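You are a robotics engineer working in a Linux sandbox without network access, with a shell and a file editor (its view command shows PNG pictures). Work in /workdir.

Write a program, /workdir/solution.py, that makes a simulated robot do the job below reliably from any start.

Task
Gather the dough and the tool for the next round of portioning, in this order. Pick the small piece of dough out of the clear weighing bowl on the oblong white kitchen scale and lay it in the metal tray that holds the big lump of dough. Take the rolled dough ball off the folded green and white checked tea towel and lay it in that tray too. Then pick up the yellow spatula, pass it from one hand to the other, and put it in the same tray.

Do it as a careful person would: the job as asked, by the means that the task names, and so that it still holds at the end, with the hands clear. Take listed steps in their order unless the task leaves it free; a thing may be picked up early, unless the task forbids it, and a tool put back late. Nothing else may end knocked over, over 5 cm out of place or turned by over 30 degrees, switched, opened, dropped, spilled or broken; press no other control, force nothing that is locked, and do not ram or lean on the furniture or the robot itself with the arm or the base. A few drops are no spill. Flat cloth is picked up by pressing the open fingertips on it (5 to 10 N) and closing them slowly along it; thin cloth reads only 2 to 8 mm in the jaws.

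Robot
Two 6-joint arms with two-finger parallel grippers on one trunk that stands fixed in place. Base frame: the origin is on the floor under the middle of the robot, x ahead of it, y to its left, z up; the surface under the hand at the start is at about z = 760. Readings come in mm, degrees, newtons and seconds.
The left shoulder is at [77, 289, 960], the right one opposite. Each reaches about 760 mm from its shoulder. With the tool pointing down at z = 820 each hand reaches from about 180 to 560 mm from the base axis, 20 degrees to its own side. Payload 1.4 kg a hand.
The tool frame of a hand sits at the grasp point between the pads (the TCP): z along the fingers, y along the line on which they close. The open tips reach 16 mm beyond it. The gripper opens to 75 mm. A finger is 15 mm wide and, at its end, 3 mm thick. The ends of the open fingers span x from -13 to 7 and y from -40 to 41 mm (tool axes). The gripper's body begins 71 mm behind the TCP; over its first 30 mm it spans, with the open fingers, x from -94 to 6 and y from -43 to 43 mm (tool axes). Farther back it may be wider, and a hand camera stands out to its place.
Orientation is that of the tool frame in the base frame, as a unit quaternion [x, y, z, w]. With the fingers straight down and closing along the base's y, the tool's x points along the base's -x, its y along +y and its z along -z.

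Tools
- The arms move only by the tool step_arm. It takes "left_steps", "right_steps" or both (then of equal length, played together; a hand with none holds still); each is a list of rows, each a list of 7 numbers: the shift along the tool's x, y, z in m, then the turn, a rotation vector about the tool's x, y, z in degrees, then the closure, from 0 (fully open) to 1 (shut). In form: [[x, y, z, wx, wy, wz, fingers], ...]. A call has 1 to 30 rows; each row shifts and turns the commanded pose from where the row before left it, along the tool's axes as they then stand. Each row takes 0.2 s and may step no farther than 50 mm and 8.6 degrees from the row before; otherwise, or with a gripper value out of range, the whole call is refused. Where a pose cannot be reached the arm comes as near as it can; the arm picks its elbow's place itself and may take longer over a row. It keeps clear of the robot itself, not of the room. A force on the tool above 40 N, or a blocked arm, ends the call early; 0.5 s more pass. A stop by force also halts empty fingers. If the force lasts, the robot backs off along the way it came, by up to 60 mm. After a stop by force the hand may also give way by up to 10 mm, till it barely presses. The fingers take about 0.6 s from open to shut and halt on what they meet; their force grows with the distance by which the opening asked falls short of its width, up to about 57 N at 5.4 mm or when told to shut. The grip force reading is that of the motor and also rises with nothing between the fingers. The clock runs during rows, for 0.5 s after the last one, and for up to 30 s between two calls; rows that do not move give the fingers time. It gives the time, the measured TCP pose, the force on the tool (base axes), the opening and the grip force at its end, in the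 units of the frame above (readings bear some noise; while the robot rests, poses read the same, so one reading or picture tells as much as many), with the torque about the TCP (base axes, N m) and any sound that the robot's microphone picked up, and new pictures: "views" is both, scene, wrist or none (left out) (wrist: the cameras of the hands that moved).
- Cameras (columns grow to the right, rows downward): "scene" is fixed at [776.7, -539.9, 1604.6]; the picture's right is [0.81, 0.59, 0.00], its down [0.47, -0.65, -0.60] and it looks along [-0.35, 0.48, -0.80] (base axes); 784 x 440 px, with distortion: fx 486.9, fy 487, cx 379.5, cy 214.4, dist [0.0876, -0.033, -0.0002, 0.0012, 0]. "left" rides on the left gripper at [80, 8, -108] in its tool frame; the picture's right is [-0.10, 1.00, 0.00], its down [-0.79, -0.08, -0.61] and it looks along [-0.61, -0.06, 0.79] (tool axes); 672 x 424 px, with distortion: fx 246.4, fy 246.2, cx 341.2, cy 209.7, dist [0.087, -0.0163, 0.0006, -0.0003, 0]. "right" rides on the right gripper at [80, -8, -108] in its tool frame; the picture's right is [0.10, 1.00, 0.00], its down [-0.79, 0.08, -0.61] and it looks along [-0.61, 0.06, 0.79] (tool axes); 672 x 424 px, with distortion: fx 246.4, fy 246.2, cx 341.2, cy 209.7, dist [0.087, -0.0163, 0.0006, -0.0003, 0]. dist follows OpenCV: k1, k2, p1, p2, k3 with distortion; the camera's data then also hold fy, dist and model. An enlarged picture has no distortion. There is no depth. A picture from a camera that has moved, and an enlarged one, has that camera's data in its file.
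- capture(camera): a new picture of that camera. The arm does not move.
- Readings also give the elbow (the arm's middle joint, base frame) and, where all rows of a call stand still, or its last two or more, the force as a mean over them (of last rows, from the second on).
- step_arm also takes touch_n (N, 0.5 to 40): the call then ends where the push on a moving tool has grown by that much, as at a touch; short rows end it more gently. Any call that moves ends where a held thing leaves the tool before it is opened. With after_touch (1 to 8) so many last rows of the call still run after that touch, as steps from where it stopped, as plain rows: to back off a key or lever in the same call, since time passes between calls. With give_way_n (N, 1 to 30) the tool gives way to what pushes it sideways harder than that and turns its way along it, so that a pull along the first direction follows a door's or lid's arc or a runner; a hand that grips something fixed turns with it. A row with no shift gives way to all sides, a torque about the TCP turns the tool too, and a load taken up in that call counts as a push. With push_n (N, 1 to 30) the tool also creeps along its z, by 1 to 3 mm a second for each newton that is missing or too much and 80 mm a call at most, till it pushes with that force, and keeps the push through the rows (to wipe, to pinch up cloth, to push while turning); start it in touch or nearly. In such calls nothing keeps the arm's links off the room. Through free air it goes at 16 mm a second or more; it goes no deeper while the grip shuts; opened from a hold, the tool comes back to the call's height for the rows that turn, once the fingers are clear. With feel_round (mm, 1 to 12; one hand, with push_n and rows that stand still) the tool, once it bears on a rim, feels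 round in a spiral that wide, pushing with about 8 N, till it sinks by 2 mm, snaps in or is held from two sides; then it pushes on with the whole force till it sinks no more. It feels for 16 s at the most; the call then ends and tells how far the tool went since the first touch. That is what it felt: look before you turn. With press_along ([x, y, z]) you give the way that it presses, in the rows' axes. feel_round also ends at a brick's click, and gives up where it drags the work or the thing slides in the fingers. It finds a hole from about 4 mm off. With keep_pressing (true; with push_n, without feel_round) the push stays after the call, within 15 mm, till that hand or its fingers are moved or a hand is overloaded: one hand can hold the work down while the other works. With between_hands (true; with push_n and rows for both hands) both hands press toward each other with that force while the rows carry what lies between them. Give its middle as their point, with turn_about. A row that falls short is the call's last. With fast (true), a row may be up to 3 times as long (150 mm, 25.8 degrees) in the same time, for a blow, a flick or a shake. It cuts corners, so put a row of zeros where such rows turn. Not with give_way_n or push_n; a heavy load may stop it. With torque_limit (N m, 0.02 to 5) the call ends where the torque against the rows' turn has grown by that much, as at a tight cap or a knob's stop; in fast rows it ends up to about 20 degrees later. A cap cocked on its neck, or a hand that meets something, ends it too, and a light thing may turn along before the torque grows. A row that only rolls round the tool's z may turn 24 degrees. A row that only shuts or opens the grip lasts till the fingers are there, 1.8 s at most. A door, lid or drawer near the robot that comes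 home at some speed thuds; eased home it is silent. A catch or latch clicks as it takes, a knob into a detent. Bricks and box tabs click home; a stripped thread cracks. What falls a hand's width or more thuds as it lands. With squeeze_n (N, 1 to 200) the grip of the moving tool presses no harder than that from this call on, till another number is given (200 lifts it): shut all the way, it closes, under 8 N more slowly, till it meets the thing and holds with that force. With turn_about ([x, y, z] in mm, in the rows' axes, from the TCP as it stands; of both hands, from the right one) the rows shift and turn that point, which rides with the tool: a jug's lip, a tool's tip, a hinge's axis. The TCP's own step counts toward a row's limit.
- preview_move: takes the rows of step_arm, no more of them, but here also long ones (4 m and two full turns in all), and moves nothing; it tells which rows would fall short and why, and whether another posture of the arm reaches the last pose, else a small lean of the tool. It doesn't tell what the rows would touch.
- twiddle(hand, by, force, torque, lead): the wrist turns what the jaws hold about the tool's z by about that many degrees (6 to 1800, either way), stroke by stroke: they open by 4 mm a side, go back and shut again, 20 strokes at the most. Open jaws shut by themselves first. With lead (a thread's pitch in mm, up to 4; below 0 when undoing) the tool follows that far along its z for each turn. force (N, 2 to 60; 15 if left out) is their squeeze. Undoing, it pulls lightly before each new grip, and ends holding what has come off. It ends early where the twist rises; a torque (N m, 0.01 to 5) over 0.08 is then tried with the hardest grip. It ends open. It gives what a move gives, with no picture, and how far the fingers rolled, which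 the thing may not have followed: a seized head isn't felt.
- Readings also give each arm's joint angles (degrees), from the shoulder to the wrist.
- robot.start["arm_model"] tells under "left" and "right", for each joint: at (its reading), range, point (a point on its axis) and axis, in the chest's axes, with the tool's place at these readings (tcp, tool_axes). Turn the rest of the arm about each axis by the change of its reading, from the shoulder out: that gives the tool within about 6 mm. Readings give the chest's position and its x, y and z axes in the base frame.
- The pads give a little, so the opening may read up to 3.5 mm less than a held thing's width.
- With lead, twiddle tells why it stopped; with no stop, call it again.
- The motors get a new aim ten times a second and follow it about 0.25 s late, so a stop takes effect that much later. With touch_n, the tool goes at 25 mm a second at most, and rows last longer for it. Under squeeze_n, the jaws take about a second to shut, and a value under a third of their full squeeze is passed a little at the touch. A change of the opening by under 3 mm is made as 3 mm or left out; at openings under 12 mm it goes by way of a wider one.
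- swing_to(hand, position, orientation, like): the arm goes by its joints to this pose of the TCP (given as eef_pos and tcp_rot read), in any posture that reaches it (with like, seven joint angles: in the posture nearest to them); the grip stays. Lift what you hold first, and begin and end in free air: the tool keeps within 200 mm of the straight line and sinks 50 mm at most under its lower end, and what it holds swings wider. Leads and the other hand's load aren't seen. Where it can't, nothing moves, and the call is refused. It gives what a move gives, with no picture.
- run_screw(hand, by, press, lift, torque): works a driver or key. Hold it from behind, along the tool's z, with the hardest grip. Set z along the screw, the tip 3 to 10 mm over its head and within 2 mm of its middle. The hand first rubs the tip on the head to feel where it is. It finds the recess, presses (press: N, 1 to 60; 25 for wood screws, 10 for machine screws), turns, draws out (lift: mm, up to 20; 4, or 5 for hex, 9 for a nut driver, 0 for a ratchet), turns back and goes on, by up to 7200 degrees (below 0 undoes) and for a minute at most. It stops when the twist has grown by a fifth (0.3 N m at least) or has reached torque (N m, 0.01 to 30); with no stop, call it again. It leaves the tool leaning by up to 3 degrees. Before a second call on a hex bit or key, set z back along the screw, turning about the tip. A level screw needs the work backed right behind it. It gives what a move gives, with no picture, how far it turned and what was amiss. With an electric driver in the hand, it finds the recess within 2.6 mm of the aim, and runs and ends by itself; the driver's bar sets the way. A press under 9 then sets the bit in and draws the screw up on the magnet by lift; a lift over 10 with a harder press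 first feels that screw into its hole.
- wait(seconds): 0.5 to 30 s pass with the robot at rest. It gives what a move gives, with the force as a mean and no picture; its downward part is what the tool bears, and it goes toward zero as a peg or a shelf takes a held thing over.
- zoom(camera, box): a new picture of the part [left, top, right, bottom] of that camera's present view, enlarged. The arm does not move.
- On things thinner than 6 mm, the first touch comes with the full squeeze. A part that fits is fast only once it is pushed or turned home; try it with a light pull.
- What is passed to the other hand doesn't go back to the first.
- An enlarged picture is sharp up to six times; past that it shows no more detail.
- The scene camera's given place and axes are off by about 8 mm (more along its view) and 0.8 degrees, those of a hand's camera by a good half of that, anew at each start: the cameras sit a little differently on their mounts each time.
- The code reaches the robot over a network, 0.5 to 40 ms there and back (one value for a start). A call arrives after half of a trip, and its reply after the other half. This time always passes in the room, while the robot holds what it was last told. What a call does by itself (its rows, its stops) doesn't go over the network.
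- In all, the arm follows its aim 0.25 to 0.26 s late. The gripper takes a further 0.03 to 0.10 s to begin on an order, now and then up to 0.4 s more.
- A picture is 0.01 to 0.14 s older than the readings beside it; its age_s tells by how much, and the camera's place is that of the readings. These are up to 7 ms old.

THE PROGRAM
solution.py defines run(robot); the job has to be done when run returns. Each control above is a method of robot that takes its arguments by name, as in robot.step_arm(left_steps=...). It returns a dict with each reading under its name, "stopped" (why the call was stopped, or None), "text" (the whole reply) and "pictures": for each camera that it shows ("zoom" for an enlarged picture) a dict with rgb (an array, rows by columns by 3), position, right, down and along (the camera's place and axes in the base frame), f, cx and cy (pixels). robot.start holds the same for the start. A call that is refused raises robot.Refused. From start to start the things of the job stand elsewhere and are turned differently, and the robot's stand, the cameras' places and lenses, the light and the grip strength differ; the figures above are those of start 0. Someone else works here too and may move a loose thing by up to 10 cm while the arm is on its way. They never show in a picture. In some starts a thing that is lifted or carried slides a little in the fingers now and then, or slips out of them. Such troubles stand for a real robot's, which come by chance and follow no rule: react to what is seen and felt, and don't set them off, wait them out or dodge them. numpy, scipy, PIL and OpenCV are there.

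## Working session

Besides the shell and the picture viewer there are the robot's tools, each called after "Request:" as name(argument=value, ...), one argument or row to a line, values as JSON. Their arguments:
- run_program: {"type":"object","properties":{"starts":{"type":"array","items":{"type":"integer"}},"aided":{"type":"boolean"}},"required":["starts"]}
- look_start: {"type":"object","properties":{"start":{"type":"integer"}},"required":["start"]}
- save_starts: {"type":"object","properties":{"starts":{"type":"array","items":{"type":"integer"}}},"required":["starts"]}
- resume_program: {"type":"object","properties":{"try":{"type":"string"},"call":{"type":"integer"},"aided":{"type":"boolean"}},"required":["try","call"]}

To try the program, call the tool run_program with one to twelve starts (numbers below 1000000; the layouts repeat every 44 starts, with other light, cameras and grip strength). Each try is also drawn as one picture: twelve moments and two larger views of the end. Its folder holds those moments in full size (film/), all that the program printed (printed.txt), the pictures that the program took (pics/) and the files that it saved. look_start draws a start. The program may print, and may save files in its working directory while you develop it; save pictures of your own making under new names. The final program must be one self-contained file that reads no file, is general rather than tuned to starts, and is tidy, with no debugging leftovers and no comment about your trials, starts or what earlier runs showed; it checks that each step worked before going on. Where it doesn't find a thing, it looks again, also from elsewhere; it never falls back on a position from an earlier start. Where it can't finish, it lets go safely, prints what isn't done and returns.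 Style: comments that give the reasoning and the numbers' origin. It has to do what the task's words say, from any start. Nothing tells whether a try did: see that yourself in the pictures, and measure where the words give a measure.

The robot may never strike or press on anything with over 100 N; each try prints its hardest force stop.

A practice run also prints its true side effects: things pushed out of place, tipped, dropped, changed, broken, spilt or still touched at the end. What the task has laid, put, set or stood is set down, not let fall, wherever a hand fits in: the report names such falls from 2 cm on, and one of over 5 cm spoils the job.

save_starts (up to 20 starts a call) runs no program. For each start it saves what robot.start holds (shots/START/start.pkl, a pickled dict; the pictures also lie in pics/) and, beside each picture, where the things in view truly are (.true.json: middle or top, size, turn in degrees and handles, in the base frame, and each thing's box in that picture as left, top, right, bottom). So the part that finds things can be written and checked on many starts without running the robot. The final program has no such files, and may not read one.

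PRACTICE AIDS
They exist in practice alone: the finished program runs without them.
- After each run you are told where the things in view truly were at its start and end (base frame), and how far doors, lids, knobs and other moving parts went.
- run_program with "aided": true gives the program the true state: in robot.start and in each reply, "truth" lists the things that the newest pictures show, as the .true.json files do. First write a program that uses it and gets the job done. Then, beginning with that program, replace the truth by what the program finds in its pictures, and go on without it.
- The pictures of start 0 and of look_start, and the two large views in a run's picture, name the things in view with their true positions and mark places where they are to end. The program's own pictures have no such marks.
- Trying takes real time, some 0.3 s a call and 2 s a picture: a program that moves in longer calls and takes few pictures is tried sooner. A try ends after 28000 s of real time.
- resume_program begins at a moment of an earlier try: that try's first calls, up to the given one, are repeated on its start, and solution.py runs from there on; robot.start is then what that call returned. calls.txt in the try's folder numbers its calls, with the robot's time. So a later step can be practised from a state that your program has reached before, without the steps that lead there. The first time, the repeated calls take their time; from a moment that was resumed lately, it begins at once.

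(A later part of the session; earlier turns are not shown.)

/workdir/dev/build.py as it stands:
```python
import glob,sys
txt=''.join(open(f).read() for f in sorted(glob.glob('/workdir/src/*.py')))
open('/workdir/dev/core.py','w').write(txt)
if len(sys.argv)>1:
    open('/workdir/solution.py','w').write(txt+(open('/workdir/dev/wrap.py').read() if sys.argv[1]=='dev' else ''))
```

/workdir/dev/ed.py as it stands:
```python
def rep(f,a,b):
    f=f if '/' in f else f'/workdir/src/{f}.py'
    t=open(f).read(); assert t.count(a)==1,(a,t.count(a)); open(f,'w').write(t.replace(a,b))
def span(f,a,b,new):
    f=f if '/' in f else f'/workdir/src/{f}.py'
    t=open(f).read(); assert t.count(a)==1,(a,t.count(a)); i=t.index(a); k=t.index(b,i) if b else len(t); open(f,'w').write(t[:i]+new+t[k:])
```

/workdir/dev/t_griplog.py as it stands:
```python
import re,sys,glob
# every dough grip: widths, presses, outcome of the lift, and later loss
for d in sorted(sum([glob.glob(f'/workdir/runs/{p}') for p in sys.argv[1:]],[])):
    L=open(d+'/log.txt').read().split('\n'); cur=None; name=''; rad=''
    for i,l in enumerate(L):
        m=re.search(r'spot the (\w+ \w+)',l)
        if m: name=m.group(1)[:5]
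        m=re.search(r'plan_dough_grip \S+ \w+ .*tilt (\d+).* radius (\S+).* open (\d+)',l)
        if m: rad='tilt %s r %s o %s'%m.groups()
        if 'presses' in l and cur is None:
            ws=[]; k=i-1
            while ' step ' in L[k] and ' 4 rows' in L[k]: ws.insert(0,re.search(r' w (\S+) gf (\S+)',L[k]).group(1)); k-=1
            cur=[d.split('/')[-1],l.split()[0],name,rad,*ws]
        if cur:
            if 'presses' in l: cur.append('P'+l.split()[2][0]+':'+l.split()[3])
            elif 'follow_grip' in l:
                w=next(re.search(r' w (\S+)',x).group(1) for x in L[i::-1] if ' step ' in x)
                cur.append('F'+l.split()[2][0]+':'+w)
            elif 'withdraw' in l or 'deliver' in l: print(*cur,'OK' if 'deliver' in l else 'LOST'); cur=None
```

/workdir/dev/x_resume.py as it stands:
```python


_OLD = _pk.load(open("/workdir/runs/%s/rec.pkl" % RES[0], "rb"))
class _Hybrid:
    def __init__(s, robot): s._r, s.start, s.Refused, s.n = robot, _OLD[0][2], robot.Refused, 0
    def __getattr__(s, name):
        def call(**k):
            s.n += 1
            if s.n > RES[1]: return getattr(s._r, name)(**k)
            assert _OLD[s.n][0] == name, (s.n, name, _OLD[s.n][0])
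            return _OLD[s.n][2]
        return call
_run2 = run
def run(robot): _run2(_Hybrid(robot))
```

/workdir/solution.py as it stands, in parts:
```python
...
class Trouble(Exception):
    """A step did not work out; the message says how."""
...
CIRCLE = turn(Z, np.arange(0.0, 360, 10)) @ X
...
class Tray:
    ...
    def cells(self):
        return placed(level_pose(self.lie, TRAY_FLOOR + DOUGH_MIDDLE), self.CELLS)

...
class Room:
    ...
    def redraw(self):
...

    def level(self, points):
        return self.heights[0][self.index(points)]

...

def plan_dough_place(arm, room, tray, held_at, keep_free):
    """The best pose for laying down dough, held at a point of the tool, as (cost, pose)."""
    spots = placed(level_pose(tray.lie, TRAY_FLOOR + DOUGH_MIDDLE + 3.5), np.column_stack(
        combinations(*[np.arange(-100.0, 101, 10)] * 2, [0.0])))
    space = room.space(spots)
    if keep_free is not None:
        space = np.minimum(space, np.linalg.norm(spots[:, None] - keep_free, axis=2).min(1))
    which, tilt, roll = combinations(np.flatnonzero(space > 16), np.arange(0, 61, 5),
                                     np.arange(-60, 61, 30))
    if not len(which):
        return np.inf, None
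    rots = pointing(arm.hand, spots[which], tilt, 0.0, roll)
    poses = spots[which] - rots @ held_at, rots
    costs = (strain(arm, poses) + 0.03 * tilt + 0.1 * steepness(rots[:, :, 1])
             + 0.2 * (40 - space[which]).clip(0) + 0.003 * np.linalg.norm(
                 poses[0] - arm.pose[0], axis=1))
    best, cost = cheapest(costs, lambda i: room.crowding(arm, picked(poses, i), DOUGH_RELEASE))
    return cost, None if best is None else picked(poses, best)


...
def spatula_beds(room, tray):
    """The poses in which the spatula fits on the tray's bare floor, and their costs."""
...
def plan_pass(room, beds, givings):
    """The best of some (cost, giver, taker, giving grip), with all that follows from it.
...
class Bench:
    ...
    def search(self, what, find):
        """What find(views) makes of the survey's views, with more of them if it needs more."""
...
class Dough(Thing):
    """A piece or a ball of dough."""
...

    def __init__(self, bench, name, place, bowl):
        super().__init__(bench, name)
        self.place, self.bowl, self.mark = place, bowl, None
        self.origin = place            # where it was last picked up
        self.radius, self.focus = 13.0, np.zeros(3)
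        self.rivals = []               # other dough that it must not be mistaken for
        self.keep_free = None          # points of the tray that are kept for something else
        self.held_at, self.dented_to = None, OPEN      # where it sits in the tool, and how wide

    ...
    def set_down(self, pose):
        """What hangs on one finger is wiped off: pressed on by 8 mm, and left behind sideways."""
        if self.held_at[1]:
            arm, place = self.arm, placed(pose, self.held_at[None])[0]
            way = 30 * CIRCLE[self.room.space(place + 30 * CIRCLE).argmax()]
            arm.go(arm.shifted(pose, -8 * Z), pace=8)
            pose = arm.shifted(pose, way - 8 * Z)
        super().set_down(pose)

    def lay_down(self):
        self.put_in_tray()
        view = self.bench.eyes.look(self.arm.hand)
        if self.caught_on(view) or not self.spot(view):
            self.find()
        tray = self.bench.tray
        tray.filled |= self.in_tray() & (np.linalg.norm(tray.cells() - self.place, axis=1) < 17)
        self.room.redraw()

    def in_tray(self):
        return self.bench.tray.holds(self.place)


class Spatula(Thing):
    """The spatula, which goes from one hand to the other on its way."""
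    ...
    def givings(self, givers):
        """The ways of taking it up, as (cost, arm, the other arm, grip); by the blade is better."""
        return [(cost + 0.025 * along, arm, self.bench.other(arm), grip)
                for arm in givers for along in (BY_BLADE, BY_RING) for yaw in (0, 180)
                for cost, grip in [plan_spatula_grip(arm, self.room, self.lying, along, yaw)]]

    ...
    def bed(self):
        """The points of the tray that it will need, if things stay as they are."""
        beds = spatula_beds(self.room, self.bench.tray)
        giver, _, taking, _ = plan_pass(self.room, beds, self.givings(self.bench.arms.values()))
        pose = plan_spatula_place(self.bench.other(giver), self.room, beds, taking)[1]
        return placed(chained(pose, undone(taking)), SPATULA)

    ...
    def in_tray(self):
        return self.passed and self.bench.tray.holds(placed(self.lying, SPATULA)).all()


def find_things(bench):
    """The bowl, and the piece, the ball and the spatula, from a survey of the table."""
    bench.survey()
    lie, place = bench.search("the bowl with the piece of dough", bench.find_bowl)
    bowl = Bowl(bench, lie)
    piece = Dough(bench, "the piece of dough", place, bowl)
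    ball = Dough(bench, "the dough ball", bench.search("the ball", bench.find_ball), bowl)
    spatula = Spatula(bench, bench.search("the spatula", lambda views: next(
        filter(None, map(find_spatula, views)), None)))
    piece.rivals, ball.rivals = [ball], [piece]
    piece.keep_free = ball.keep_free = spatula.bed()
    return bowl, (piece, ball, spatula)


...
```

```bash
cd /workdir/dev; cat > /tmp/e.py <<'EOF'
from ed import *
rep('g_plan','''def plan_dough_place(arm,''','''def free_space(room, spots, keep_free):
    """How far the floor round spots is bare, and not kept free for something else."""
    apart = np.linalg.norm((spots[:, None] - keep_free)[..., :2], axis=2)
    return np.minimum(room.space(spots), apart.min(1, initial=np.inf))


def plan_dough_place(arm,''')
rep('g_plan','''    space = room.space(spots)
    if keep_free is not None:
        space = np.minimum(space, np.linalg.norm(spots[:, None] - keep_free, axis=2).min(1))
''','''    space = free_space(room, spots, keep_free)
''')
rep('i_job','''            way = 30 * CIRCLE[self.room.space(place + 30 * CIRCLE).argmax()]
''','''            way = 30 * CIRCLE[free_space(self.room, place + 30 * CIRCLE, self.keep_free).argmax()]
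''')
rep('i_job','''    def __init__(self, bench, name, place, bowl):
        super().__init__(bench, name)
        self.place, self.bowl, self.mark = place, bowl, None
''','''    def __init__(self, bench, name, place, bowl, spatula):
        super().__init__(bench, name)
        self.place, self.bowl, self.spatula, self.mark = place, bowl, spatula, None
''')
rep('i_job','''        self.keep_free = None          # points of the tray that are kept for something else
''','''        self.keep_free = spatula.bed()
''')
rep('i_job','''        tray = self.bench.tray
        tray.filled |= self.in_tray() & (np.linalg.norm(tray.cells() - self.place, axis=1) < 17)
        self.room.redraw()
''','''        tray = self.bench.tray
        stock, own = tray.filled, np.linalg.norm(tray.cells() - self.place, axis=1) < 17
        self.room.restock(tray, stock | own & self.in_tray())
        if len(self.keep_free) and not len(self.spatula.bed()):
            self.room.restock(tray, stock)
            raise Trouble("it has come to lie in the spatula's way")
''')
rep('f_move','''    def level(self, points):
''','''    def restock(self, tray, filled):
        tray.filled = filled
        self.redraw()

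    def level(self, points):
''')
rep('i_job','''        """The points of the tray that it will need, if things stay as they are."""
        beds = spatula_beds(self.room, self.bench.tray)
        giver, _, taking, _ = plan_pass(self.room, beds, self.givings(self.bench.arms.values()))
''','''        """The points of the tray that it will need as things are; none if it can't get there."""
        beds = spatula_beds(self.room, self.bench.tray)
        try:
            giver, _, taking, _ = plan_pass(self.room, beds, self.givings(self.bench.arms.values()))
        except Trouble:
            return np.zeros((0, 3))
''')
span('i_job','''    piece = Dough(bench, "the piece of dough"''','''    return bowl, (piece''','''    spatula = Spatula(bench, bench.search("the spatula", lambda views: next(
        filter(None, map(find_spatula, views)), None)))
    piece = Dough(bench, "the piece of dough", place, bowl, spatula)
    ball = Dough(bench, "the dough ball", bench.search("the ball", bench.find_ball), bowl, spatula)
    piece.rivals, ball.rivals = [ball], [piece]
''')
EOF
PYTHONPATH=. python /tmp/e.py; cd ..; awk 'length>100 {print FILENAME": "FNR": "length": "$0}' src/*.py; python dev/build.py dev; echo 'RES=("049_start271",130)' >> solution.py; cat dev/x_resume.py >> solution.py
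```

```text
(no output)
```

Request:
resume_program(
  try="049_start271",
  call=130,
  aided=true,
)

```text
start 271: the program ran to its end; ended at 564 s after 111 calls; force stops 0; side effects: none; picture: runs/053_start271/film.png
truly, at the start (base frame, mm): dough piece middle [743.0, -136.0, 812.0]; work tray top [708.0, 119.0, 763.0], turned -86.0 degrees; dough ball middle [480.0, -30.0, 786.0]; spatula middle [351.0, 207.0, 763.0], turned 172.0 degrees; work tray middle [708.0, 119.0, 774.0], turned -86.0 degrees; folded tea towel middle [455.0, -5.0, 768.0], turned -90.0 degrees; dough ball middle [614.0, 348.0, 773.0]; scale zero button middle [632.0, -128.0, 787.0], slid to -0.0 (shut 0.0, open 2.0); dough ball middle [661.0, 345.0, 774.0]; dough ball middle [674.0, 297.0, 774.0]; dough ball middle [661.0, 395.0, 772.0]
truly, at the end (base frame, mm): dough piece middle [685.0, 28.0, 771.0]; work tray top [708.0, 119.0, 763.0], turned -86.0 degrees; dough ball middle [656.0, 98.0, 773.0]; spatula middle [609.0, 108.0, 766.0], turned -86.0 degrees; work tray middle [708.0, 119.0, 774.0], turned -86.0 degrees
truly, parts that move: scale zero button slides from 0 (shut) to 2 (open) mm: -0 at the start, -0 to -0 on the way, -0 at the end; scale power button slides from 0 (shut) to 2 (open) mm: -0 at the start, -0 to -0 on the way, -0 at the end; round scale tare button slides from 0 (shut) to 2 (open) mm: -0 at the start, -0 to -0 on the way, -0 at the end; round scale power button slides from 0 (shut) to 2 (open) mm: -0 at the start, -0 to -0 on the way, -0 at the end
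the dough ball: it isn't in the left hand any more
```

```bash
cd /workdir; grep "spot the dough ball.*True" runs/049_start271/log.txt | sed -n 5,40p | cut -c1-170; python dev/t_griplog.py '049*' 2>&1 | tail -32
```

```text
[141] spot the dough ball left True mark None used False [624.5   5.  773.5] err [-60.5 -23.    2.5] (0.0s)
[160] spot the dough ball left True mark None used False [624.2   4.5 773.5] err [-60.8 -23.5   2.5] (0.0s)
[176] spot the dough ball left True mark None used False [568.8 -95.4 773.5] err [-116.2 -123.4    2.5] (0.0s)
[211] spot the dough ball left True mark None used False [347.5 118.2 773.5] err [  46.5  -55.8 -117.5] (0.0s)
[236] spot the dough ball left True mark None used False [345.3 110.8 773.5] err [  45.3  -59.2 -118.5] (0.0s)
[245] spot the dough ball left True mark None used False [348.6  -4.5 773.5] err [  38.6  -83.5 -152.5] (0.0s)
[249] spot the dough ball left True mark 35 used False [364.4 -60.5 773.5] err [ 37.4 -36.5 -84.5] (0.0s)
[286] spot the dough ball left True mark None used False [210.5 -47.9 773.5] err [   5.5  -72.9 -118.5] (0.0s)
049_start264 [45] piece tilt 30 r 12.1 o 39 26.0 22.0 18.0 PT:18.0 FT:18.0 FT:18.0 FT:18.0 OK
049_start264 [81] dough tilt 0 r 14.1 o 42 30.1 26.4 26.4 PT:26.4 FT:26.4 FT:22.3 FT:22.3 OK
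049_start265 [45] piece tilt 33 r 12.4 o 39 27.0 22.0 17.1 PT:17.1 FT:17.1 FT:17.1 FT:17.1 OK
049_start265 [84] dough tilt 0 r 13.6 o 41 29.1 25.1 19.4 PT:19.4 FT:19.4 FF:21.1 LOST
049_start265 [112] dough tilt 0 r 11.8 o 38 23.9 19.0 15.2 PT:15.2 FT:15.2 FT:15.0 FT:15.0 OK
049_start266 [44] piece tilt 30 r 12.3 o 40 27.0 22.0 18.0 PT:18.0 FT:18.0 FT:18.0 FT:18.0 OK
049_start266 [82] dough tilt 0 r 13.8 o 42 30.0 25.0 21.0 PT:21.0 FT:21.0 FT:21.0 FT:21.0 OK
049_start267 [44] piece tilt 33 r 12.1 o 38 26.0 22.0 16.4 PT:16.4 FT:16.4 FT:16.6 FT:16.6 OK
049_start267 [83] dough tilt 0 r 13.8 o 42 29.5 25.4 19.8 PT:19.8 FT:19.8 FT:19.8 FT:19.8 OK
049_start268 [61] piece tilt 33 r 12.3 o 39 27.1 22.1 17.8 PT:17.8 FT:17.8 FT:17.8 FT:17.8 OK
049_start268 [100] dough tilt 0 r 13.8 o 42 29.7 24.8 20.8 PT:20.8 FT:20.8 FT:20.8 FT:20.8 OK
049_start269 [82] piece tilt 43 r 12.1 o 38 25.9 22.0 18.2 PT:18.2 FT:18.2 FT:17.8 FT:17.8 OK
049_start269 [121] dough tilt 33 r 13.7 o 42 30.1 24.8 21.0 PT:21.0 FT:21.0 FT:21.0 FT:21.0 OK
049_start270 [44] piece tilt 30 r 12.4 o 39 26.9 22.0 18.2 PT:18.2 FT:18.2 FT:17.8 FT:17.8 OK
049_start270 [82] dough tilt 0 r 13.7 o 41 29.0 25.2 21.0 PT:21.0 FT:21.0 FT:21.0 FT:21.0 OK
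049_start271 [81] piece tilt 24 r 12.0 o 40 26.0 22.0 18.2 PT:18.2 FT:18.2 FT:18.2 FT:18.2 OK
049_start271 [120] dough tilt 6 r 13.9 o 42 30.0 25.0 21.2 PT:21.2 FT:21.2 FF:21.2 LOST
049_start272 [46] piece tilt 30 r 12.2 o 39 27.0 21.8 18.1 PT:18.1 FT:18.1 FT:18.1 FT:18.1 OK
049_start272 [84] dough tilt 0 r 13.7 o 42 30.0 25.2 21.1 PT:21.1 FT:21.1 FT:21.1 FT:21.1 OK
049_start273 [50] piece tilt 36 r 12.4 o 39 26.9 22.1 19.0 PT:19.0 FT:19.0 FT:19.0 FT:19.0 OK
049_start273 [88] dough tilt 0 r 13.8 o 42 30.0 24.9 22.1 PT:22.1 FT:22.1 FT:22.1 FT:22.1 OK
049_start274 [62] piece tilt 33 r 11.9 o 38 26.0 21.1 17.4 PT:17.4 FT:17.4 FT:17.2 FT:17.2 OK
049_start274 [101] dough tilt 0 r 13.9 o 42 30.0 25.1 25.1 PT:25.1 FT:25.1 LOST
049_start275 [44] piece tilt 30 r 12.1 o 39 26.0 22.1 18.2 PT:18.2 FT:18.2 FT:18.2 FT:18.2 OK
049_start275 [84] dough tilt 0 r 13.9 o 42 30.0 24.9 22.1 PT:22.1 FT:22.1 FT:22.1 FT:22.1 OK
```

```bash
cd /workdir; python dev/build.py dev; cp solution.py dev/sol_054.py
```

```text
(no output)
```

Request:
run_program(
  starts=[276,277,278,279,280,281,282,283,284,285,286,287],
  aided=true,
)

```text
start 276: the program ran to its end; ended at 341 s after 179 calls; force stops 0; side effects: none; picture: runs/054_start276/film.png
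truly, at the start (base frame, mm): dough piece middle [643.0, -336.0, 812.0]; work tray top [608.0, -81.0, 763.0], turned -86.0 degrees; dough ball middle [380.0, -230.0, 786.0]; spatula middle [216.0, 8.0, 763.0], turned 108.0 degrees; work tray middle [608.0, -81.0, 774.0], turned -86.0 degrees; folded tea towel middle [355.0, -205.0, 768.0], turned -90.0 degrees; scale zero button middle [532.0, -329.0, 787.0], slid to -0.0 (shut 0.0, open 2.0); dough ball middle [514.0, 147.0, 773.0]; scale power button middle [604.0, -277.0, 787.0], slid to -0.0 (shut 0.0, open 2.0); dough ball middle [574.0, 97.0, 774.0]; dough ball middle [562.0, 144.0, 774.0]; weighing bowl middle [622.0, -379.0, 833.0], turned -144.0 degrees; kitchen scale middle [604.0, -354.0, 780.0], turned -144.0 degrees; dough ball middle [561.0, 195.0, 772.0]; dough piece middle [617.0, -97.0, 773.0]; dough piece middle [637.0, -126.0, 771.0]
truly, at the end (base frame, mm): dough piece middle [592.0, -169.0, 771.0]; work tray top [609.0, -81.0, 763.0], turned -86.0 degrees; dough ball middle [573.0, -67.0, 773.0]; spatula middle [529.0, -87.0, 766.0], turned 87.0 degrees; work tray middle [609.0, -81.0, 774.0], turned -86.0 degrees; folded tea towel middle [355.0, -205.0, 768.0], turned -90.0 degrees; scale zero button middle [532.0, -329.0, 787.0], slid to -0.0 (shut 0.0, open 2.0); dough ball middle [550.0, 334.0, 774.0]
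truly, parts that move: scale zero button slides from 0 (shut) to 2 (open) mm: -0 at the start, -0 to -0 on the way, -0 at the end; scale power button slides from 0 (shut) to 2 (open) mm: -0 at the start, -0 to -0 on the way, -0 at the end; round scale tare button slides from 0 (shut) to 2 (open) mm: -0 at the start, -0 to -0 on the way, -0 at the end; round scale power button slides from 0 (shut) to 2 (open) mm: -0 at the start, -0 to -0 on the way, -0 at the end

start 277: the program ran to its end; ended at 375 s after 189 calls; force stops 0; side effects: none; picture: runs/054_start277/film.png
truly, at the start (base frame, mm): dough piece middle [643.0, -386.0, 812.0]; work tray top [608.0, -131.0, 763.0], turned -86.0 degrees; dough ball middle [380.0, -280.0, 786.0]; spatula middle [206.0, -6.0, 763.0], turned -50.0 degrees; work tray middle [608.0, -131.0, 774.0], turned -86.0 degrees; folded tea towel middle [355.0, -255.0, 768.0], turned -90.0 degrees; dough ball middle [514.0, 97.0, 773.0]; scale zero button middle [532.0, -379.0, 787.0], slid to -0.0 (shut 0.0, open 2.0); dough ball middle [562.0, 94.0, 774.0]; dough ball middle [574.0, 47.0, 774.0]; scale power button middle [603.0, -327.0, 787.0], slid to -0.0 (shut 0.0, open 2.0); dough ball middle [561.0, 145.0, 772.0]; dough ball middle [561.0, 189.0, 774.0]; tray of dough balls middle [566.0, 175.0, 774.0], turned -87.0 degrees; dough piece middle [617.0, -147.0, 773.0]; dough ball middle [604.0, 98.0, 772.0]
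truly, at the end (base frame, mm): dough piece middle [524.0, -222.0, 771.0]; work tray top [608.0, -131.0, 763.0], turned -86.0 degrees; dough ball middle [511.0, -151.0, 773.0]; spatula middle [555.0, -120.0, 766.0], turned 109.0 degrees; work tray middle [608.0, -131.0, 774.0], turned -86.0 degrees; folded tea towel middle [355.0, -255.0, 768.0], turned -90.0 degrees; scale zero button middle [532.0, -379.0, 787.0], slid to -0.0 (shut 0.0, open 2.0); dough ball middle [550.0, 284.0, 774.0]
truly, parts that move: scale zero button slides from 0 (shut) to 2 (open) mm: -0 at the start, -0 to -0 on the way, -0 at the end; scale power button slides from 0 (shut) to 2 (open) mm: -0 at the start, -0 to -0 on the way, -0 at the end; round scale tare button slides from 0 (shut) to 2 (open) mm: -0 at the start, -0 to -0 on the way, -0 at the end; round scale power button slides from 0 (shut) to 2 (open) mm: -0 at the start, -0 to -0 on the way, -0 at the end
the spatula: the left fingers missed the handle

start 278: the program ran to its end; ended at 411 s after 201 calls; force stops 0; side effects: none; picture: runs/054_start278/film.png
truly, at the start (base frame, mm): dough piece middle [693.0, -286.0, 812.0]; work tray top [658.0, -31.0, 763.0], turned -86.0 degrees; dough ball middle [430.0, -180.0, 786.0]; spatula middle [236.0, 45.0, 763.0], turned -44.0 degrees; work tray middle [658.0, -31.0, 774.0], turned -86.0 degrees; folded tea towel middle [405.0, -155.0, 768.0], turned -90.0 degrees; scale zero button middle [582.0, -279.0, 787.0], slid to -0.0 (shut 0.0, open 2.0); dough ball middle [564.0, 197.0, 773.0]; scale power button middle [654.0, -227.0, 787.0], slid to -0.0 (shut 0.0, open 2.0); dough ball middle [624.0, 147.0, 774.0]; dough ball middle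 [612.0, 194.0, 774.0]; dough ball middle [611.0, 245.0, 772.0]; dough piece middle [651.0, 29.0, 770.0]; dough piece middle [667.0, -47.0, 773.0]; kitchen scale middle [654.0, -304.0, 780.0], turned -144.0 degrees; weighing bowl middle [672.0, -329.0, 833.0], turned -144.0 degrees
truly, at the end (base frame, mm): dough piece middle [636.0, -114.0, 771.0]; work tray top [658.0, -31.0, 763.0], turned -86.0 degrees; dough ball middle [616.0, -18.0, 773.0]; spatula middle [573.0, -28.0, 766.0], turned -85.0 degrees; work tray middle [658.0, -31.0, 774.0], turned -86.0 degrees; folded tea towel middle [405.0, -155.0, 768.0], turned -90.0 degrees
truly, parts that move: scale zero button slides from 0 (shut) to 2 (open) mm: -0 at the start, -0 to -0 on the way, -0 at the end; scale power button slides from 0 (shut) to 2 (open) mm: -0 at the start, -0 to -0 on the way, -0 at the end; round scale tare button slides from 0 (shut) to 2 (open) mm: -0 at the start, -0 to -0 on the way, -0 at the end; round scale power button slides from 0 (shut) to 2 (open) mm: -0 at the start, -0 to -0 on the way, -0 at the end

start 279: the program ran to its end; ended at 338 s after 167 calls; force stops 0; side effects: none; picture: runs/054_start279/film.png
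truly, at the start (base frame, mm): dough piece middle [643.0, -336.0, 812.0]; work tray top [608.0, -81.0, 763.0], turned -86.0 degrees; dough ball middle [380.0, -230.0, 786.0]; spatula middle [266.0, -39.0, 763.0], turned -166.0 degrees; work tray middle [608.0, -81.0, 774.0], turned -86.0 degrees; folded tea towel middle [355.0, -205.0, 768.0], turned -90.0 degrees; scale zero button middle [532.0, -329.0, 787.0], slid to -0.0 (shut 0.0, open 2.0); dough ball middle [514.0, 147.0, 773.0]; scale power button middle [604.0, -277.0, 787.0], slid to -0.0 (shut 0.0, open 2.0); weighing bowl middle [622.0, -379.0, 833.0], turned -144.0 degrees; dough ball middle [562.0, 144.0, 774.0]; dough ball middle [574.0, 97.0, 774.0]; kitchen scale middle [604.0, -354.0, 780.0], turned -144.0 degrees; dough ball middle [561.0, 195.0, 772.0]; dough piece middle [617.0, -97.0, 773.0]; dough piece middle [637.0, -126.0, 771.0]
truly, at the end (base frame, mm): dough piece middle [598.0, -168.0, 771.0]; work tray top [608.0, -81.0, 763.0], turned -86.0 degrees; dough ball middle [511.0, -138.0, 773.0]; spatula middle [559.0, -60.0, 766.0], turned 93.0 degrees; work tray middle [608.0, -81.0, 774.0], turned -86.0 degrees; folded tea towel middle [355.0, -205.0, 768.0], turned -90.0 degrees; scale zero button middle [532.0, -329.0, 787.0], slid to -0.0 (shut 0.0, open 2.0)
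truly, parts that move: scale zero button slides from 0 (shut) to 2 (open) mm: -0 at the start, -0 to -0 on the way, -0 at the end; scale power button slides from 0 (shut) to 2 (open) mm: -0 at the start, -0 to -0 on the way, -0 at the end; round scale tare button slides from 0 (shut) to 2 (open) mm: -0 at the start, -0 to -0 on the way, -0 at the end; round scale power button slides from 0 (shut) to 2 (open) mm: -0 at the start, -0 to -0 on the way, -0 at the end

start 280: the program ran to its end; ended at 442 s after 224 calls; force stops 0; side effects: none; picture: runs/054_start280/film.png
truly, at the start (base frame, mm): dough piece middle [253.0, -727.0, 812.0]; work tray top [408.0, -522.0, 763.0], turned -131.0 degrees; dough ball middle [142.0, -467.0, 786.0]; spatula middle [231.0, -135.0, 763.0], turned -88.0 degrees; work tray middle [408.0, -522.0, 774.0], turned -131.0 degrees; folded tea towel middle [142.0, -431.0, 768.0], turned -135.0 degrees; dough ball middle [503.0, -294.0, 773.0]; dough ball middle [510.0, -372.0, 774.0]; dough piece middle [445.0, -475.0, 770.0]; dough ball middle [535.0, -330.0, 774.0]; dough piece middle [403.0, -540.0, 773.0]; dough ball middle [545.0, -402.0, 773.0]; dough ball middle [570.0, -294.0, 772.0]; dough ball middle [567.0, -358.0, 772.0]; dough piece middle [397.0, -574.0, 771.0]; dough piece middle [422.0, -563.0, 772.0]
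truly, at the end (base frame, mm): dough piece middle [272.0, -522.0, 775.0]; work tray top [408.0, -522.0, 763.0], turned -131.0 degrees; dough ball middle [429.0, -426.0, 773.0]; spatula middle [351.0, -510.0, 766.0], turned -102.0 degrees; work tray middle [408.0, -522.0, 774.0], turned -131.0 degrees; folded tea towel middle [142.0, -431.0, 768.0], turned -135.0 degrees; scale zero button middle [180.0, -644.0, 787.0], slid to -0.0 (shut 0.0, open 2.0); scale power button middle [267.0, -658.0, 787.0], slid to -0.0 (shut 0.0, open 2.0); dough piece middle [403.0, -540.0, 773.0]; dough piece middle [397.0, -574.0, 771.0]; dough piece middle [422.0, -563.0, 772.0]; dough piece middle [445.0, -475.0, 770.0]; weighing bowl middle [208.0, -752.0, 833.0], turned 167.0 degrees; dough piece middle [412.0, -613.0, 770.0]; kitchen scale middle [212.0, -713.0, 780.0], turned 171.0 degrees; dough piece middle [435.0, -598.0, 771.0]
truly, parts that move: scale zero button slides from 0 (shut) to 2 (open) mm: -0 at the start, -0 to -0 on the way, -0 at the end; scale power button slides from 0 (shut) to 2 (open) mm: -0 at the start, -0 to -0 on the way, -0 at the end; round scale tare button slides from 0 (shut) to 2 (open) mm: -0 at the start, -0 to -0 on the way, -0 at the end; round scale power button slides from 0 (shut) to 2 (open) mm: -0 at the start, -0 to -0 on the way, -0 at the end
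the piece of dough: the right arm was stopped in row 1 (right hand): the held thing left the tool; the commanded pose is now the measured one
the piece of dough: the right arm was stopped in row 12 (right hand): the held thing left the tool; the commanded pose is now the measured one
the spatula: it has been moved

start 281: the program ran to its end; ended at 449 s after 229 calls; force stops 0; side effects: none; picture: runs/054_start281/film.png
truly, at the start (base frame, mm): dough piece middle [743.0, -336.0, 812.0]; work tray top [708.0, -81.0, 763.0], turned -86.0 degrees; dough ball middle [480.0, -230.0, 786.0]; spatula middle [303.0, -41.0, 763.0], turned -6.0 degrees; work tray middle [708.0, -81.0, 774.0], turned -86.0 degrees; folded tea towel middle [455.0, -205.0, 768.0], turned -90.0 degrees; scale zero button middle [632.0, -328.0, 787.0], slid to -0.0 (shut 0.0, open 2.0); dough ball middle [614.0, 148.0, 773.0]
truly, at the end (base frame, mm): dough piece middle [699.0, -174.0, 773.0]; work tray top [708.0, -81.0, 763.0], turned -86.0 degrees; dough ball middle [669.0, -72.0, 774.0]; spatula middle [622.0, -102.0, 766.0], turned -88.0 degrees; work tray middle [708.0, -81.0, 774.0], turned -86.0 degrees; folded tea towel middle [455.0, -205.0, 768.0], turned -90.0 degrees
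truly, parts that move: scale zero button slides from 0 (shut) to 2 (open) mm: -0 at the start, -0 to -0 on the way, -0 at the end; scale power button slides from 0 (shut) to 2 (open) mm: -0 at the start, -0 to -0 on the way, -0 at the end; round scale tare button slides from 0 (shut) to 2 (open) mm: -0 at the start, -0 to -0 on the way, -0 at the end; round scale power button slides from 0 (shut) to 2 (open) mm: -0 at the start, -0 to -0 on the way, -0 at the end

start 282: the program ran to its end; ended at 392 s after 196 calls; force stops 0; side effects: none; picture: runs/054_start282/film.png
truly, at the start (base frame, mm): dough piece middle [643.0, -336.0, 812.0]; work tray top [608.0, -81.0, 763.0], turned -86.0 degrees; dough ball middle [380.0, -230.0, 786.0]; spatula middle [319.0, 23.0, 763.0], turned 104.0 degrees; work tray middle [608.0, -81.0, 774.0], turned -86.0 degrees; folded tea towel middle [355.0, -205.0, 768.0], turned -90.0 degrees; dough ball middle [514.0, 147.0, 773.0]; scale zero button middle [532.0, -329.0, 787.0], slid to -0.0 (shut 0.0, open 2.0); dough ball middle [562.0, 144.0, 774.0]; dough ball middle [574.0, 97.0, 774.0]; dough ball middle [561.0, 195.0, 772.0]; dough ball middle [561.0, 239.0, 774.0]; scale power button middle [604.0, -277.0, 787.0], slid to -0.0 (shut 0.0, open 2.0); tray of dough balls middle [566.0, 225.0, 774.0], turned -87.0 degrees; dough ball middle [604.0, 148.0, 772.0]; dough ball middle [620.0, 101.0, 773.0]
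truly, at the end (base frame, mm): dough piece middle [613.0, -167.0, 771.0]; work tray top [608.0, -81.0, 763.0], turned -86.0 degrees; dough ball middle [511.0, -137.0, 773.0]; spatula middle [541.0, -61.0, 766.0], turned -71.0 degrees; work tray middle [608.0, -81.0, 774.0], turned -86.0 degrees; folded tea towel middle [355.0, -205.0, 768.0], turned -90.0 degrees; scale zero button middle [532.0, -329.0, 787.0], slid to -0.0 (shut 0.0, open 2.0)
truly, parts that move: scale zero button slides from 0 (shut) to 2 (open) mm: -0 at the start, -0 to -0 on the way, -0 at the end; scale power button slides from 0 (shut) to 2 (open) mm: -0 at the start, -0 to -0 on the way, -0 at the end; round scale tare button slides from 0 (shut) to 2 (open) mm: -0 at the start, -0 to -0 on the way, -0 at the end; round scale power button slides from 0 (shut) to 2 (open) mm: -0 at the start, -0 to -0 on the way, -0 at the end
the piece of dough: the right arm was stopped in row 2 (right hand): the held thing left the tool; the commanded pose is now the measured one

start 283: the program ran to its end; ended at 334 s after 172 calls; force stops 0; side effects: none; picture: runs/054_start283/film.png
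truly, at the start (base frame, mm): dough piece middle [643.0, -336.0, 812.0]; work tray top [608.0, -81.0, 763.0], turned -86.0 degrees; dough ball middle [380.0, -230.0, 786.0]; spatula middle [322.0, -40.0, 763.0], turned 12.0 degrees; work tray middle [608.0, -81.0, 774.0], turned -86.0 degrees; folded tea towel middle [355.0, -205.0, 768.0], turned -90.0 degrees; scale zero button middle [532.0, -329.0, 787.0], slid to -0.0 (shut 0.0, open 2.0); dough ball middle [514.0, 147.0, 773.0]; scale power button middle [604.0, -277.0, 787.0], slid to -0.0 (shut 0.0, open 2.0); dough ball middle [562.0, 144.0, 774.0]; dough ball middle [574.0, 97.0, 774.0]; weighing bowl middle [622.0, -379.0, 833.0], turned -144.0 degrees; kitchen scale middle [604.0, -354.0, 780.0], turned -144.0 degrees; dough ball middle [561.0, 195.0, 772.0]; dough piece middle [617.0, -97.0, 773.0]; dough piece middle [601.0, -21.0, 770.0]
truly, at the end (base frame, mm): dough piece middle [589.0, -160.0, 771.0]; work tray top [608.0, -81.0, 763.0], turned -86.0 degrees; dough ball middle [565.0, -58.0, 773.0]; spatula middle [516.0, -103.0, 766.0], turned -91.0 degrees; work tray middle [608.0, -81.0, 774.0], turned -86.0 degrees; folded tea towel middle [355.0, -206.0, 768.0], turned -90.0 degrees; scale zero button middle [532.0, -329.0, 787.0], slid to -0.0 (shut 0.0, open 2.0)
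truly, parts that move: scale zero button slides from 0 (shut) to 2 (open) mm: -0 at the start, -0 to -0 on the way, -0 at the end; scale power button slides from 0 (shut) to 2 (open) mm: -0 at the start, -0 to -0 on the way, -0 at the end; round scale power button slides from 0 (shut) to 2 (open) mm: -0 at the start, -0 to -0 on the way, -0 at the end; round scale tare button slides from 0 (shut) to 2 (open) mm: -0 at the start, -0 to -0 on the way, -0 at the end

start 284: the program ran to its end; ended at 334 s after 170 calls; force stops 0; side effects: none; picture: runs/054_start284/film.png
truly, at the start (base frame, mm): dough piece middle [643.0, -336.0, 812.0]; work tray top [608.0, -81.0, 763.0], turned -86.0 degrees; dough ball middle [380.0, -230.0, 786.0]; spatula middle [252.0, 84.0, 763.0], turned -137.0 degrees; work tray middle [608.0, -81.0, 774.0], turned -86.0 degrees; folded tea towel middle [355.0, -205.0, 768.0], turned -90.0 degrees; dough ball middle [514.0, 148.0, 773.0]; scale zero button middle [532.0, -328.0, 787.0], slid to -0.0 (shut 0.0, open 2.0); dough ball middle [561.0, 145.0, 774.0]; dough ball middle [574.0, 97.0, 774.0]; scale power button middle [604.0, -277.0, 787.0], slid to -0.0 (shut 0.0, open 2.0); dough ball middle [561.0, 195.0, 772.0]; dough piece middle [617.0, -97.0, 773.0]; dough piece middle [601.0, -21.0, 770.0]; dough piece middle [637.0, -125.0, 771.0]; dough ball middle [561.0, 239.0, 774.0]
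truly, at the end (base frame, mm): dough piece middle [602.0, -168.0, 771.0]; work tray top [608.0, -81.0, 763.0], turned -86.0 degrees; dough ball middle [511.0, -105.0, 773.0]; spatula middle [553.0, -95.0, 766.0], turned 99.0 degrees; work tray middle [608.0, -81.0, 774.0], turned -86.0 degrees; folded tea towel middle [355.0, -205.0, 768.0], turned -90.0 degrees; scale zero button middle [532.0, -328.0, 787.0], slid to -0.0 (shut 0.0, open 2.0); dough ball middle [550.0, 334.0, 774.0]
truly, parts that move: scale zero button slides from 0 (shut) to 2 (open) mm: -0 at the start, -0 to -0 on the way, -0 at the end; scale power button slides from 0 (shut) to 2 (open) mm: -0 at the start, -0 to -0 on the way, -0 at the end; round scale tare button slides from 0 (shut) to 2 (open) mm: -0 at the start, -0 to -0 on the way, -0 at the end; round scale power button slides from 0 (shut) to 2 (open) mm: -0 at the start, -0 to -0 on the way, -0 at the end

start 285: the program ran to its end; ended at 453 s after 223 calls; force stops 0; side effects: none; picture: runs/054_start285/film.png
truly, at the start (base frame, mm): dough piece middle [693.0, -336.0, 812.0]; work tray top [658.0, -81.0, 763.0], turned -86.0 degrees; dough ball middle [430.0, -230.0, 786.0]; spatula middle [296.0, 48.0, 763.0], turned 38.0 degrees; work tray middle [658.0, -81.0, 774.0], turned -86.0 degrees; folded tea towel middle [405.0, -205.0, 768.0], turned -90.0 degrees; dough ball middle [564.0, 148.0, 773.0]; dough ball middle [611.0, 145.0, 774.0]; dough ball middle [611.0, 195.0, 772.0]; dough ball middle [624.0, 97.0, 774.0]; dough ball middle [611.0, 239.0, 774.0]; tray of dough balls middle [616.0, 226.0, 774.0], turned -87.0 degrees; scale zero button middle [582.0, -328.0, 787.0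], slid to -0.0 (shut 0.0, open 2.0); dough ball middle [612.0, 291.0, 773.0]; dough ball middle [654.0, 148.0, 772.0]; dough ball middle [657.0, 197.0, 773.0]
truly, at the end (base frame, mm): dough piece middle [644.0, -171.0, 771.0]; work tray top [658.0, -81.0, 763.0], turned -86.0 degrees; dough ball middle [616.0, -78.0, 774.0]; spatula middle [574.0, -71.0, 766.0], turned 90.0 degrees; work tray middle [658.0, -81.0, 774.0], turned -86.0 degrees; folded tea towel middle [405.0, -205.0, 768.0], turned -90.0 degrees
truly, parts that move: scale zero button slides from 0 (shut) to 2 (open) mm: -0 at the start, -0 to -0 on the way, -0 at the end; scale power button slides from 0 (shut) to 2 (open) mm: -0 at the start, -0 to -0 on the way, -0 at the end; round scale tare button slides from 0 (shut) to 2 (open) mm: -0 at the start, -0 to -0 on the way, -0 at the end; round scale power button slides from 0 (shut) to 2 (open) mm: -0 at the start, -0 to -0 on the way, -0 at the end

start 286: the program ran to its end; ended at 335 s after 171 calls; force stops 0; side effects: none; picture: runs/054_start286/film.png
truly, at the start (base frame, mm): dough piece middle [643.0, -386.0, 812.0]; work tray top [608.0, -131.0, 763.0], turned -86.0 degrees; dough ball middle [380.0, -280.0, 786.0]; spatula middle [336.0, -40.0, 763.0], turned 112.0 degrees; work tray middle [608.0, -131.0, 774.0], turned -86.0 degrees; folded tea towel middle [355.0, -255.0, 768.0], turned -90.0 degrees; scale zero button middle [532.0, -379.0, 787.0], slid to -0.0 (shut 0.0, open 2.0); dough ball middle [514.0, 97.0, 773.0]; scale power button middle [603.0, -327.0, 787.0], slid to -0.0 (shut 0.0, open 2.0); dough ball middle [562.0, 94.0, 774.0]; dough ball middle [574.0, 47.0, 774.0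]; dough ball middle [561.0, 145.0, 772.0]; dough piece middle [617.0, -147.0, 773.0]; dough ball middle [561.0, 189.0, 774.0]; tray of dough balls middle [566.0, 175.0, 774.0], turned -87.0 degrees; weighing bowl middle [622.0, -429.0, 833.0], turned -144.0 degrees
truly, at the end (base frame, mm): dough piece middle [576.0, -207.0, 771.0]; work tray top [608.0, -131.0, 763.0], turned -86.0 degrees; dough ball middle [567.0, -123.0, 773.0]; spatula middle [517.0, -105.0, 766.0], turned 94.0 degrees; work tray middle [608.0, -131.0, 774.0], turned -86.0 degrees; folded tea towel middle [355.0, -255.0, 768.0], turned -90.0 degrees; scale zero button middle [532.0, -379.0, 787.0], slid to -0.0 (shut 0.0, open 2.0); weighing bowl middle [627.0, -434.0, 833.0], turned -147.0 degrees
truly, parts that move: scale zero button slides from 0 (shut) to 2 (open) mm: -0 at the start, -0 to -0 on the way, -0 at the end; scale power button slides from 0 (shut) to 2 (open) mm: -0 at the start, -0 to -0 on the way, -0 at the end; round scale tare button slides from 0 (shut) to 2 (open) mm: -0 at the start, -0 to -0 on the way, -0 at the end; round scale power button slides from 0 (shut) to 2 (open) mm: -0 at the start, -0 to -0 on the way, -0 at the end

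start 287: the program ran to its end; ended at 329 s after 168 calls; force stops 0; side effects: none; picture: runs/054_start287/film.png
truly, at the start (base frame, mm): dough piece middle [643.0, -386.0, 812.0]; work tray top [608.0, -131.0, 763.0], turned -86.0 degrees; dough ball middle [380.0, -280.0, 786.0]; spatula middle [243.0, 1.0, 763.0], turned -53.0 degrees; work tray middle [608.0, -131.0, 774.0], turned -86.0 degrees; folded tea towel middle [355.0, -255.0, 768.0], turned -90.0 degrees; scale zero button middle [532.0, -379.0, 787.0], slid to -0.0 (shut 0.0, open 2.0); dough ball middle [514.0, 97.0, 773.0]; scale power button middle [603.0, -327.0, 787.0], slid to -0.0 (shut 0.0, open 2.0); dough piece middle [617.0, -147.0, 773.0]; dough piece middle [601.0, -71.0, 770.0]; dough piece middle [637.0, -176.0, 771.0]; dough ball middle [562.0, 94.0, 774.0]; dough ball middle [574.0, 47.0, 774.0]; dough piece middle [646.0, -150.0, 772.0]; dough ball middle [561.0, 145.0, 772.0]
truly, at the end (base frame, mm): dough piece middle [504.0, -109.0, 771.0]; work tray top [608.0, -131.0, 763.0], turned -86.0 degrees; dough ball middle [601.0, -212.0, 773.0]; spatula middle [554.0, -95.0, 766.0], turned 92.0 degrees; work tray middle [608.0, -131.0, 774.0], turned -86.0 degrees; folded tea towel middle [355.0, -254.0, 768.0], turned -90.0 degrees; scale zero button middle [532.0, -379.0, 787.0], slid to -0.0 (shut 0.0, open 2.0); weighing bowl middle [623.0, -431.0, 833.0], turned -146.0 degrees
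truly, parts that move: scale zero button slides from 0 (shut) to 2 (open) mm: -0 at the start, -0 to -0 on the way, -0 at the end; scale power button slides from 0 (shut) to 2 (open) mm: -0 at the start, -0 to -0 on the way, -0 at the end; round scale tare button slides from 0 (shut) to 2 (open) mm: -0 at the start, -0 to -0 on the way, -0 at the end; round scale power button slides from 0 (shut) to 2 (open) mm: -0 at the start, -0 to -0 on the way, -0 at the end
```

```bash
cd /workdir; python dev/t_griplog.py '054*' | grep -v "OK$"; grep -n "left the tool" runs/054_start28[02]/log.txt | cut -c1-150; grep -n "withdraw" runs/054_start277/log.txt | head -3; awk '/presses/{c++} c>=1' runs/054_start280/log.txt | grep -v "go       miss\|plan_dough_place\|fit tray" | head -70 | cut -c1-170
```

```text
054_start280 [79] piece tilt 30 r 9.2 o 32 21.0 16.8 14.0 PF:14.0 PT:10.6 FT:10.6 LOST
runs/054_start280/log.txt:100:[48]    step r 4 rows -> [ 248.1 -739.   825.8] F [ 0.3 -0.3 -0.1] w 18.5 gf 0.1 stopped in row 1 (right hand): the held
runs/054_start280/log.txt:154:[84]    step r 12 rows -> [ 244.1 -748.5  874.2] F [-0.4 -0.1 -0.1] w 8.7 gf 0.3 stopped in row 12 (right hand): the hel
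runs/054_start282/log.txt:98:[43]    step r 4 rows -> [ 644.2 -338.9  819.2] F [ 2.5 -0.8  0.5] w 18.3 gf 0.3 stopped in row 2 (right hand): the held 
246:[128] withdraw  (0.1s)
355:[188] withdraw  (0.0s)
359:[189] withdraw  (0.0s)
[79] presses False 14.0 (0.0s)
[80]    step r 4 rows -> [ 243.4 -748.4  828.6] F [-1.2  3.8  1.8] w 10.6 gf 0.3 
[81] presses True 10.6 (0.0s)
[83]    capture right
[83] follow_grip True [ 1.2  0.  11.1] err [3.3 0.9 0.6] (0.1s)
[84]    step r 12 rows -> [ 244.1 -748.5  874.2] F [-0.4 -0.1 -0.1] w 8.7 gf 0.3 stopped in row 12 (right hand): the held thing left the tool; the commanded pose is now t
[84] withdraw  (0.0s)
[86]    capture right
[86] follow_grip True [ 1.7  0.  11.5] err [ 3.3 -0.   2.4] (0.1s)
[87]    step r 10 rows -> [ 244.7 -747.8  922.9] F [-0.6  0.2 -2.5] w 8.7 gf 0.1 
[88]    step r 23 rows -> [ 274.3 -533.5  917.4] F [ 2.  -3.1  0.5] w 8.7 gf 0.1 
[89]    step r 15 rows -> [ 272.7 -531.1  827.2] F [ 0.  -0.3  1.1] w 8.7 gf 0.2 
[89] travel right [ 279.9 -527.   828.5] tilt 0 q [-51.  26. 109.  44.   1. -24.] miss [-1.1  1.8  0.1] (0.1s)
[90]    capture scene
[90] look ('scene', 25, 13) (0.1s)
[92]    capture right
[92] follow_grip True [ 2.4  0.  11.9] err [3.9 1.8 2.4] (0.1s)
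[93]    step r 30 rows -> [ 272.3 -527.8  799.6] F [-0.2 -1.7  0.2] w 8.7 gf 0.7 
[94]    step r 25 rows -> [ 273.1 -529.   785.6] F [ 1.5 -3.  -0.9] w 8.7 gf 1.0 
[94] settle right miss [-1.8  0.2  0. ] rot [-0.3  0.2 -0.1] (0.1s)
[95]    step r 4 rows -> [ 273.  -529.   785.6] F [ 1.5 -2.3 -0.8] w 45.9 gf 0.1 
[96]    step r 8 rows -> [ 275.4 -529.   810.6] F [ 0.7 -0.9 -2.4] w 45.9 gf 0.0 
[97]    step r 8 rows -> [ 276.9 -529.9  855.2] F [-0.7 -0.2 -1.8] w 45.9 gf 0.1 
[98]    step r 4 rows -> [ 277.  -530.3  856.3] F [ 0.5 -0.3 -2.7] w 74.8 gf 0.0 
[100]    capture right
[100] look ('right', 16, 6) (0.1s)
[100] spot the piece of dough right True mark 29 used True [ 278.3 -521.4  773.5] err [ 6.3  0.6 -1.5] size 14.5 slim 3.77 (0.0s)
[100] plan_pass left give [-1.   0.  12.5] take [33.5 -0.  -8.6] meet [ 350. -120.  930.] (2.0s)
[100] deliver the piece of dough done (12.0s)
[100] plan_dough_grip inf  radius 13.0 focus [0. 0. 0.] (0.1s)
[100] plan_dough_grip 0.6 right [ 146.7 -465.3  795.4] tilt 9 q [-61.  16. 136.  36.  -1.  13.] radius 13.0 focus [0. 0. 0.] crowd 0.0 open 40 (0.2s)
[101]    step r 23 rows -> [ 122.1 -497.1 1013.7] F [ 0.8  0.5 -1.2] w 74.8 gf 0.0 
[101] travel right [ 128.4 -487.9 1010. ] tilt 10 q [-73. -15. 109.  74.   2.   3.] miss [ 0.2 -0.4  1.1] (0.0s)
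[103]    capture right
[103] look ('right', 19, 10) (0.2s)
[103] spot the dough ball right True mark 21 used True [ 146.5 -465.8  786.8] err [4.5 1.2 0.8] size 14.7 slim 1.07 (0.0s)
[103] plan_dough_grip inf  radius 14.1 focus [ 4.4 -3.2  0. ] (0.1s)
[103] plan_dough_grip 0.7 right [ 148.  -467.4  796.8] tilt 9 q [-61.  17. 135.  36.  -1.  13.] radius 14.1 focus [ 4.4 -3.2  0. ] crowd 0.0 open 42 (0.2s)
[104]    step r 9 rows -> [ 140.7 -473.6  904.3] F [-0.6  0.1  0.8] w 74.8 gf 0.0 
[104] travel right [ 148.  -467.4  906.8] tilt 9 q [-61.   2. 122.  64.  -1.  13.] miss [-1.5  1.5 -1. ] (0.0s)
[105]    step r 4 rows -> [ 140.6 -473.6  904.2] F [-1.1  0.5  1. ] w 40.9 gf 0.0 
[107]    capture right
[107] spot the dough ball right True mark 21 used True [ 146.5 -465.7  786.8] err [4.5 1.3 0.8] size 13.9 slim 1.07 (0.0s)
[108]    step r 11 rows -> [ 140.7 -472.7  858.9] F [-1.  -0.2  1.6] w 40.9 gf 0.1 
[110]    capture right
[110] spot the dough ball right True mark 21 used True [ 146.5 -465.8  786.9] err [4.5 1.2 0.9] size 13.9 slim 1.08 (0.0s)
[111]    step r 9 rows -> [ 139.9 -472.5  822.2] F [-0.6 -0.3  2.1] w 40.9 gf 0.0 
[113]    capture right
[113] spot the dough ball right True mark 21 used True [ 146.5 -465.9  786.9] err [4.5 1.1 0.9] size 13.7 slim 1.11 (0.0s)
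[114]    step r 10 rows -> [ 139.1 -473.3  794.8] F [0.2 0.1 1.9] w 40.9 gf 0.0 
[114] settle right miss [-0.9  1.1 -0.6] rot [0.2 0.  0.1] (0.0s)
[115]    step r 4 rows -> [ 139.1 -473.1  794.7] F [-0.1  0.9  2. ] w 30.8 gf 0.1 
[116]    step r 4 rows -> [ 139.  -473.   794.6] F [-0.2  0.6  2.1] w 25.8 gf 0.1 
[117]    step r 4 rows -> [ 139.  -473.   794.6] F [-0.1  1.2  1.3] w 21.8 gf 0.0 
[119] presses True 21.8 (0.0s)
[121]    capture right
[121] follow_grip True [-1.5  0.   8.8] err [ 5.3 -0.1  1. ] (0.1s)
[122]    step r 18 rows -> [ 142.4 -475.4  869.8] F [ 0.7 -1.2 -1.6] w 21.8 gf 0.0 
[124]    capture right
[124] follow_grip True [-1.4  0.   8.9] err [4.9 1.8 1. ] (0.1s)
[125]    step r 7 rows -> [ 143.6 -476.4  899.8] F [ 0.4 -0.2 -2.7] w 21.8 gf 0.4 
[126]    step r 16 rows -> [ 327.  -470.2  900.1] F [-3.6  1.6 -0.6] w 21.8 gf 0.1 
[127]    step r 13 rows -> [ 322.5 -469.5  825.3] F [-0.3  0.6  2. ] w 21.8 gf 0.1 
[127] travel right [ 330.6 -464.9  825.9] tilt 0 q [-29.  25. 110.  43.   1.  28.] miss [-3.   0.   1.5] (0.1s)
[128]    capture scene
[128] look ('scene', 27, 15) (0.2s)
[130]    capture right
[130] follow_grip True [-1.2  0.   9. ] err [6.1 0.3 1.4] (0.1s)
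[131]    step r 30 rows -> [ 404.3 -438.4  793.7] F [-1.6 -0.2 -0.6] w 21.8 gf 0.3 
[132]    step r 17 rows -> [ 429.9 -425.7  785.1] F [-2.1  1.3  1. ] w 21.8 gf 0.1 
```

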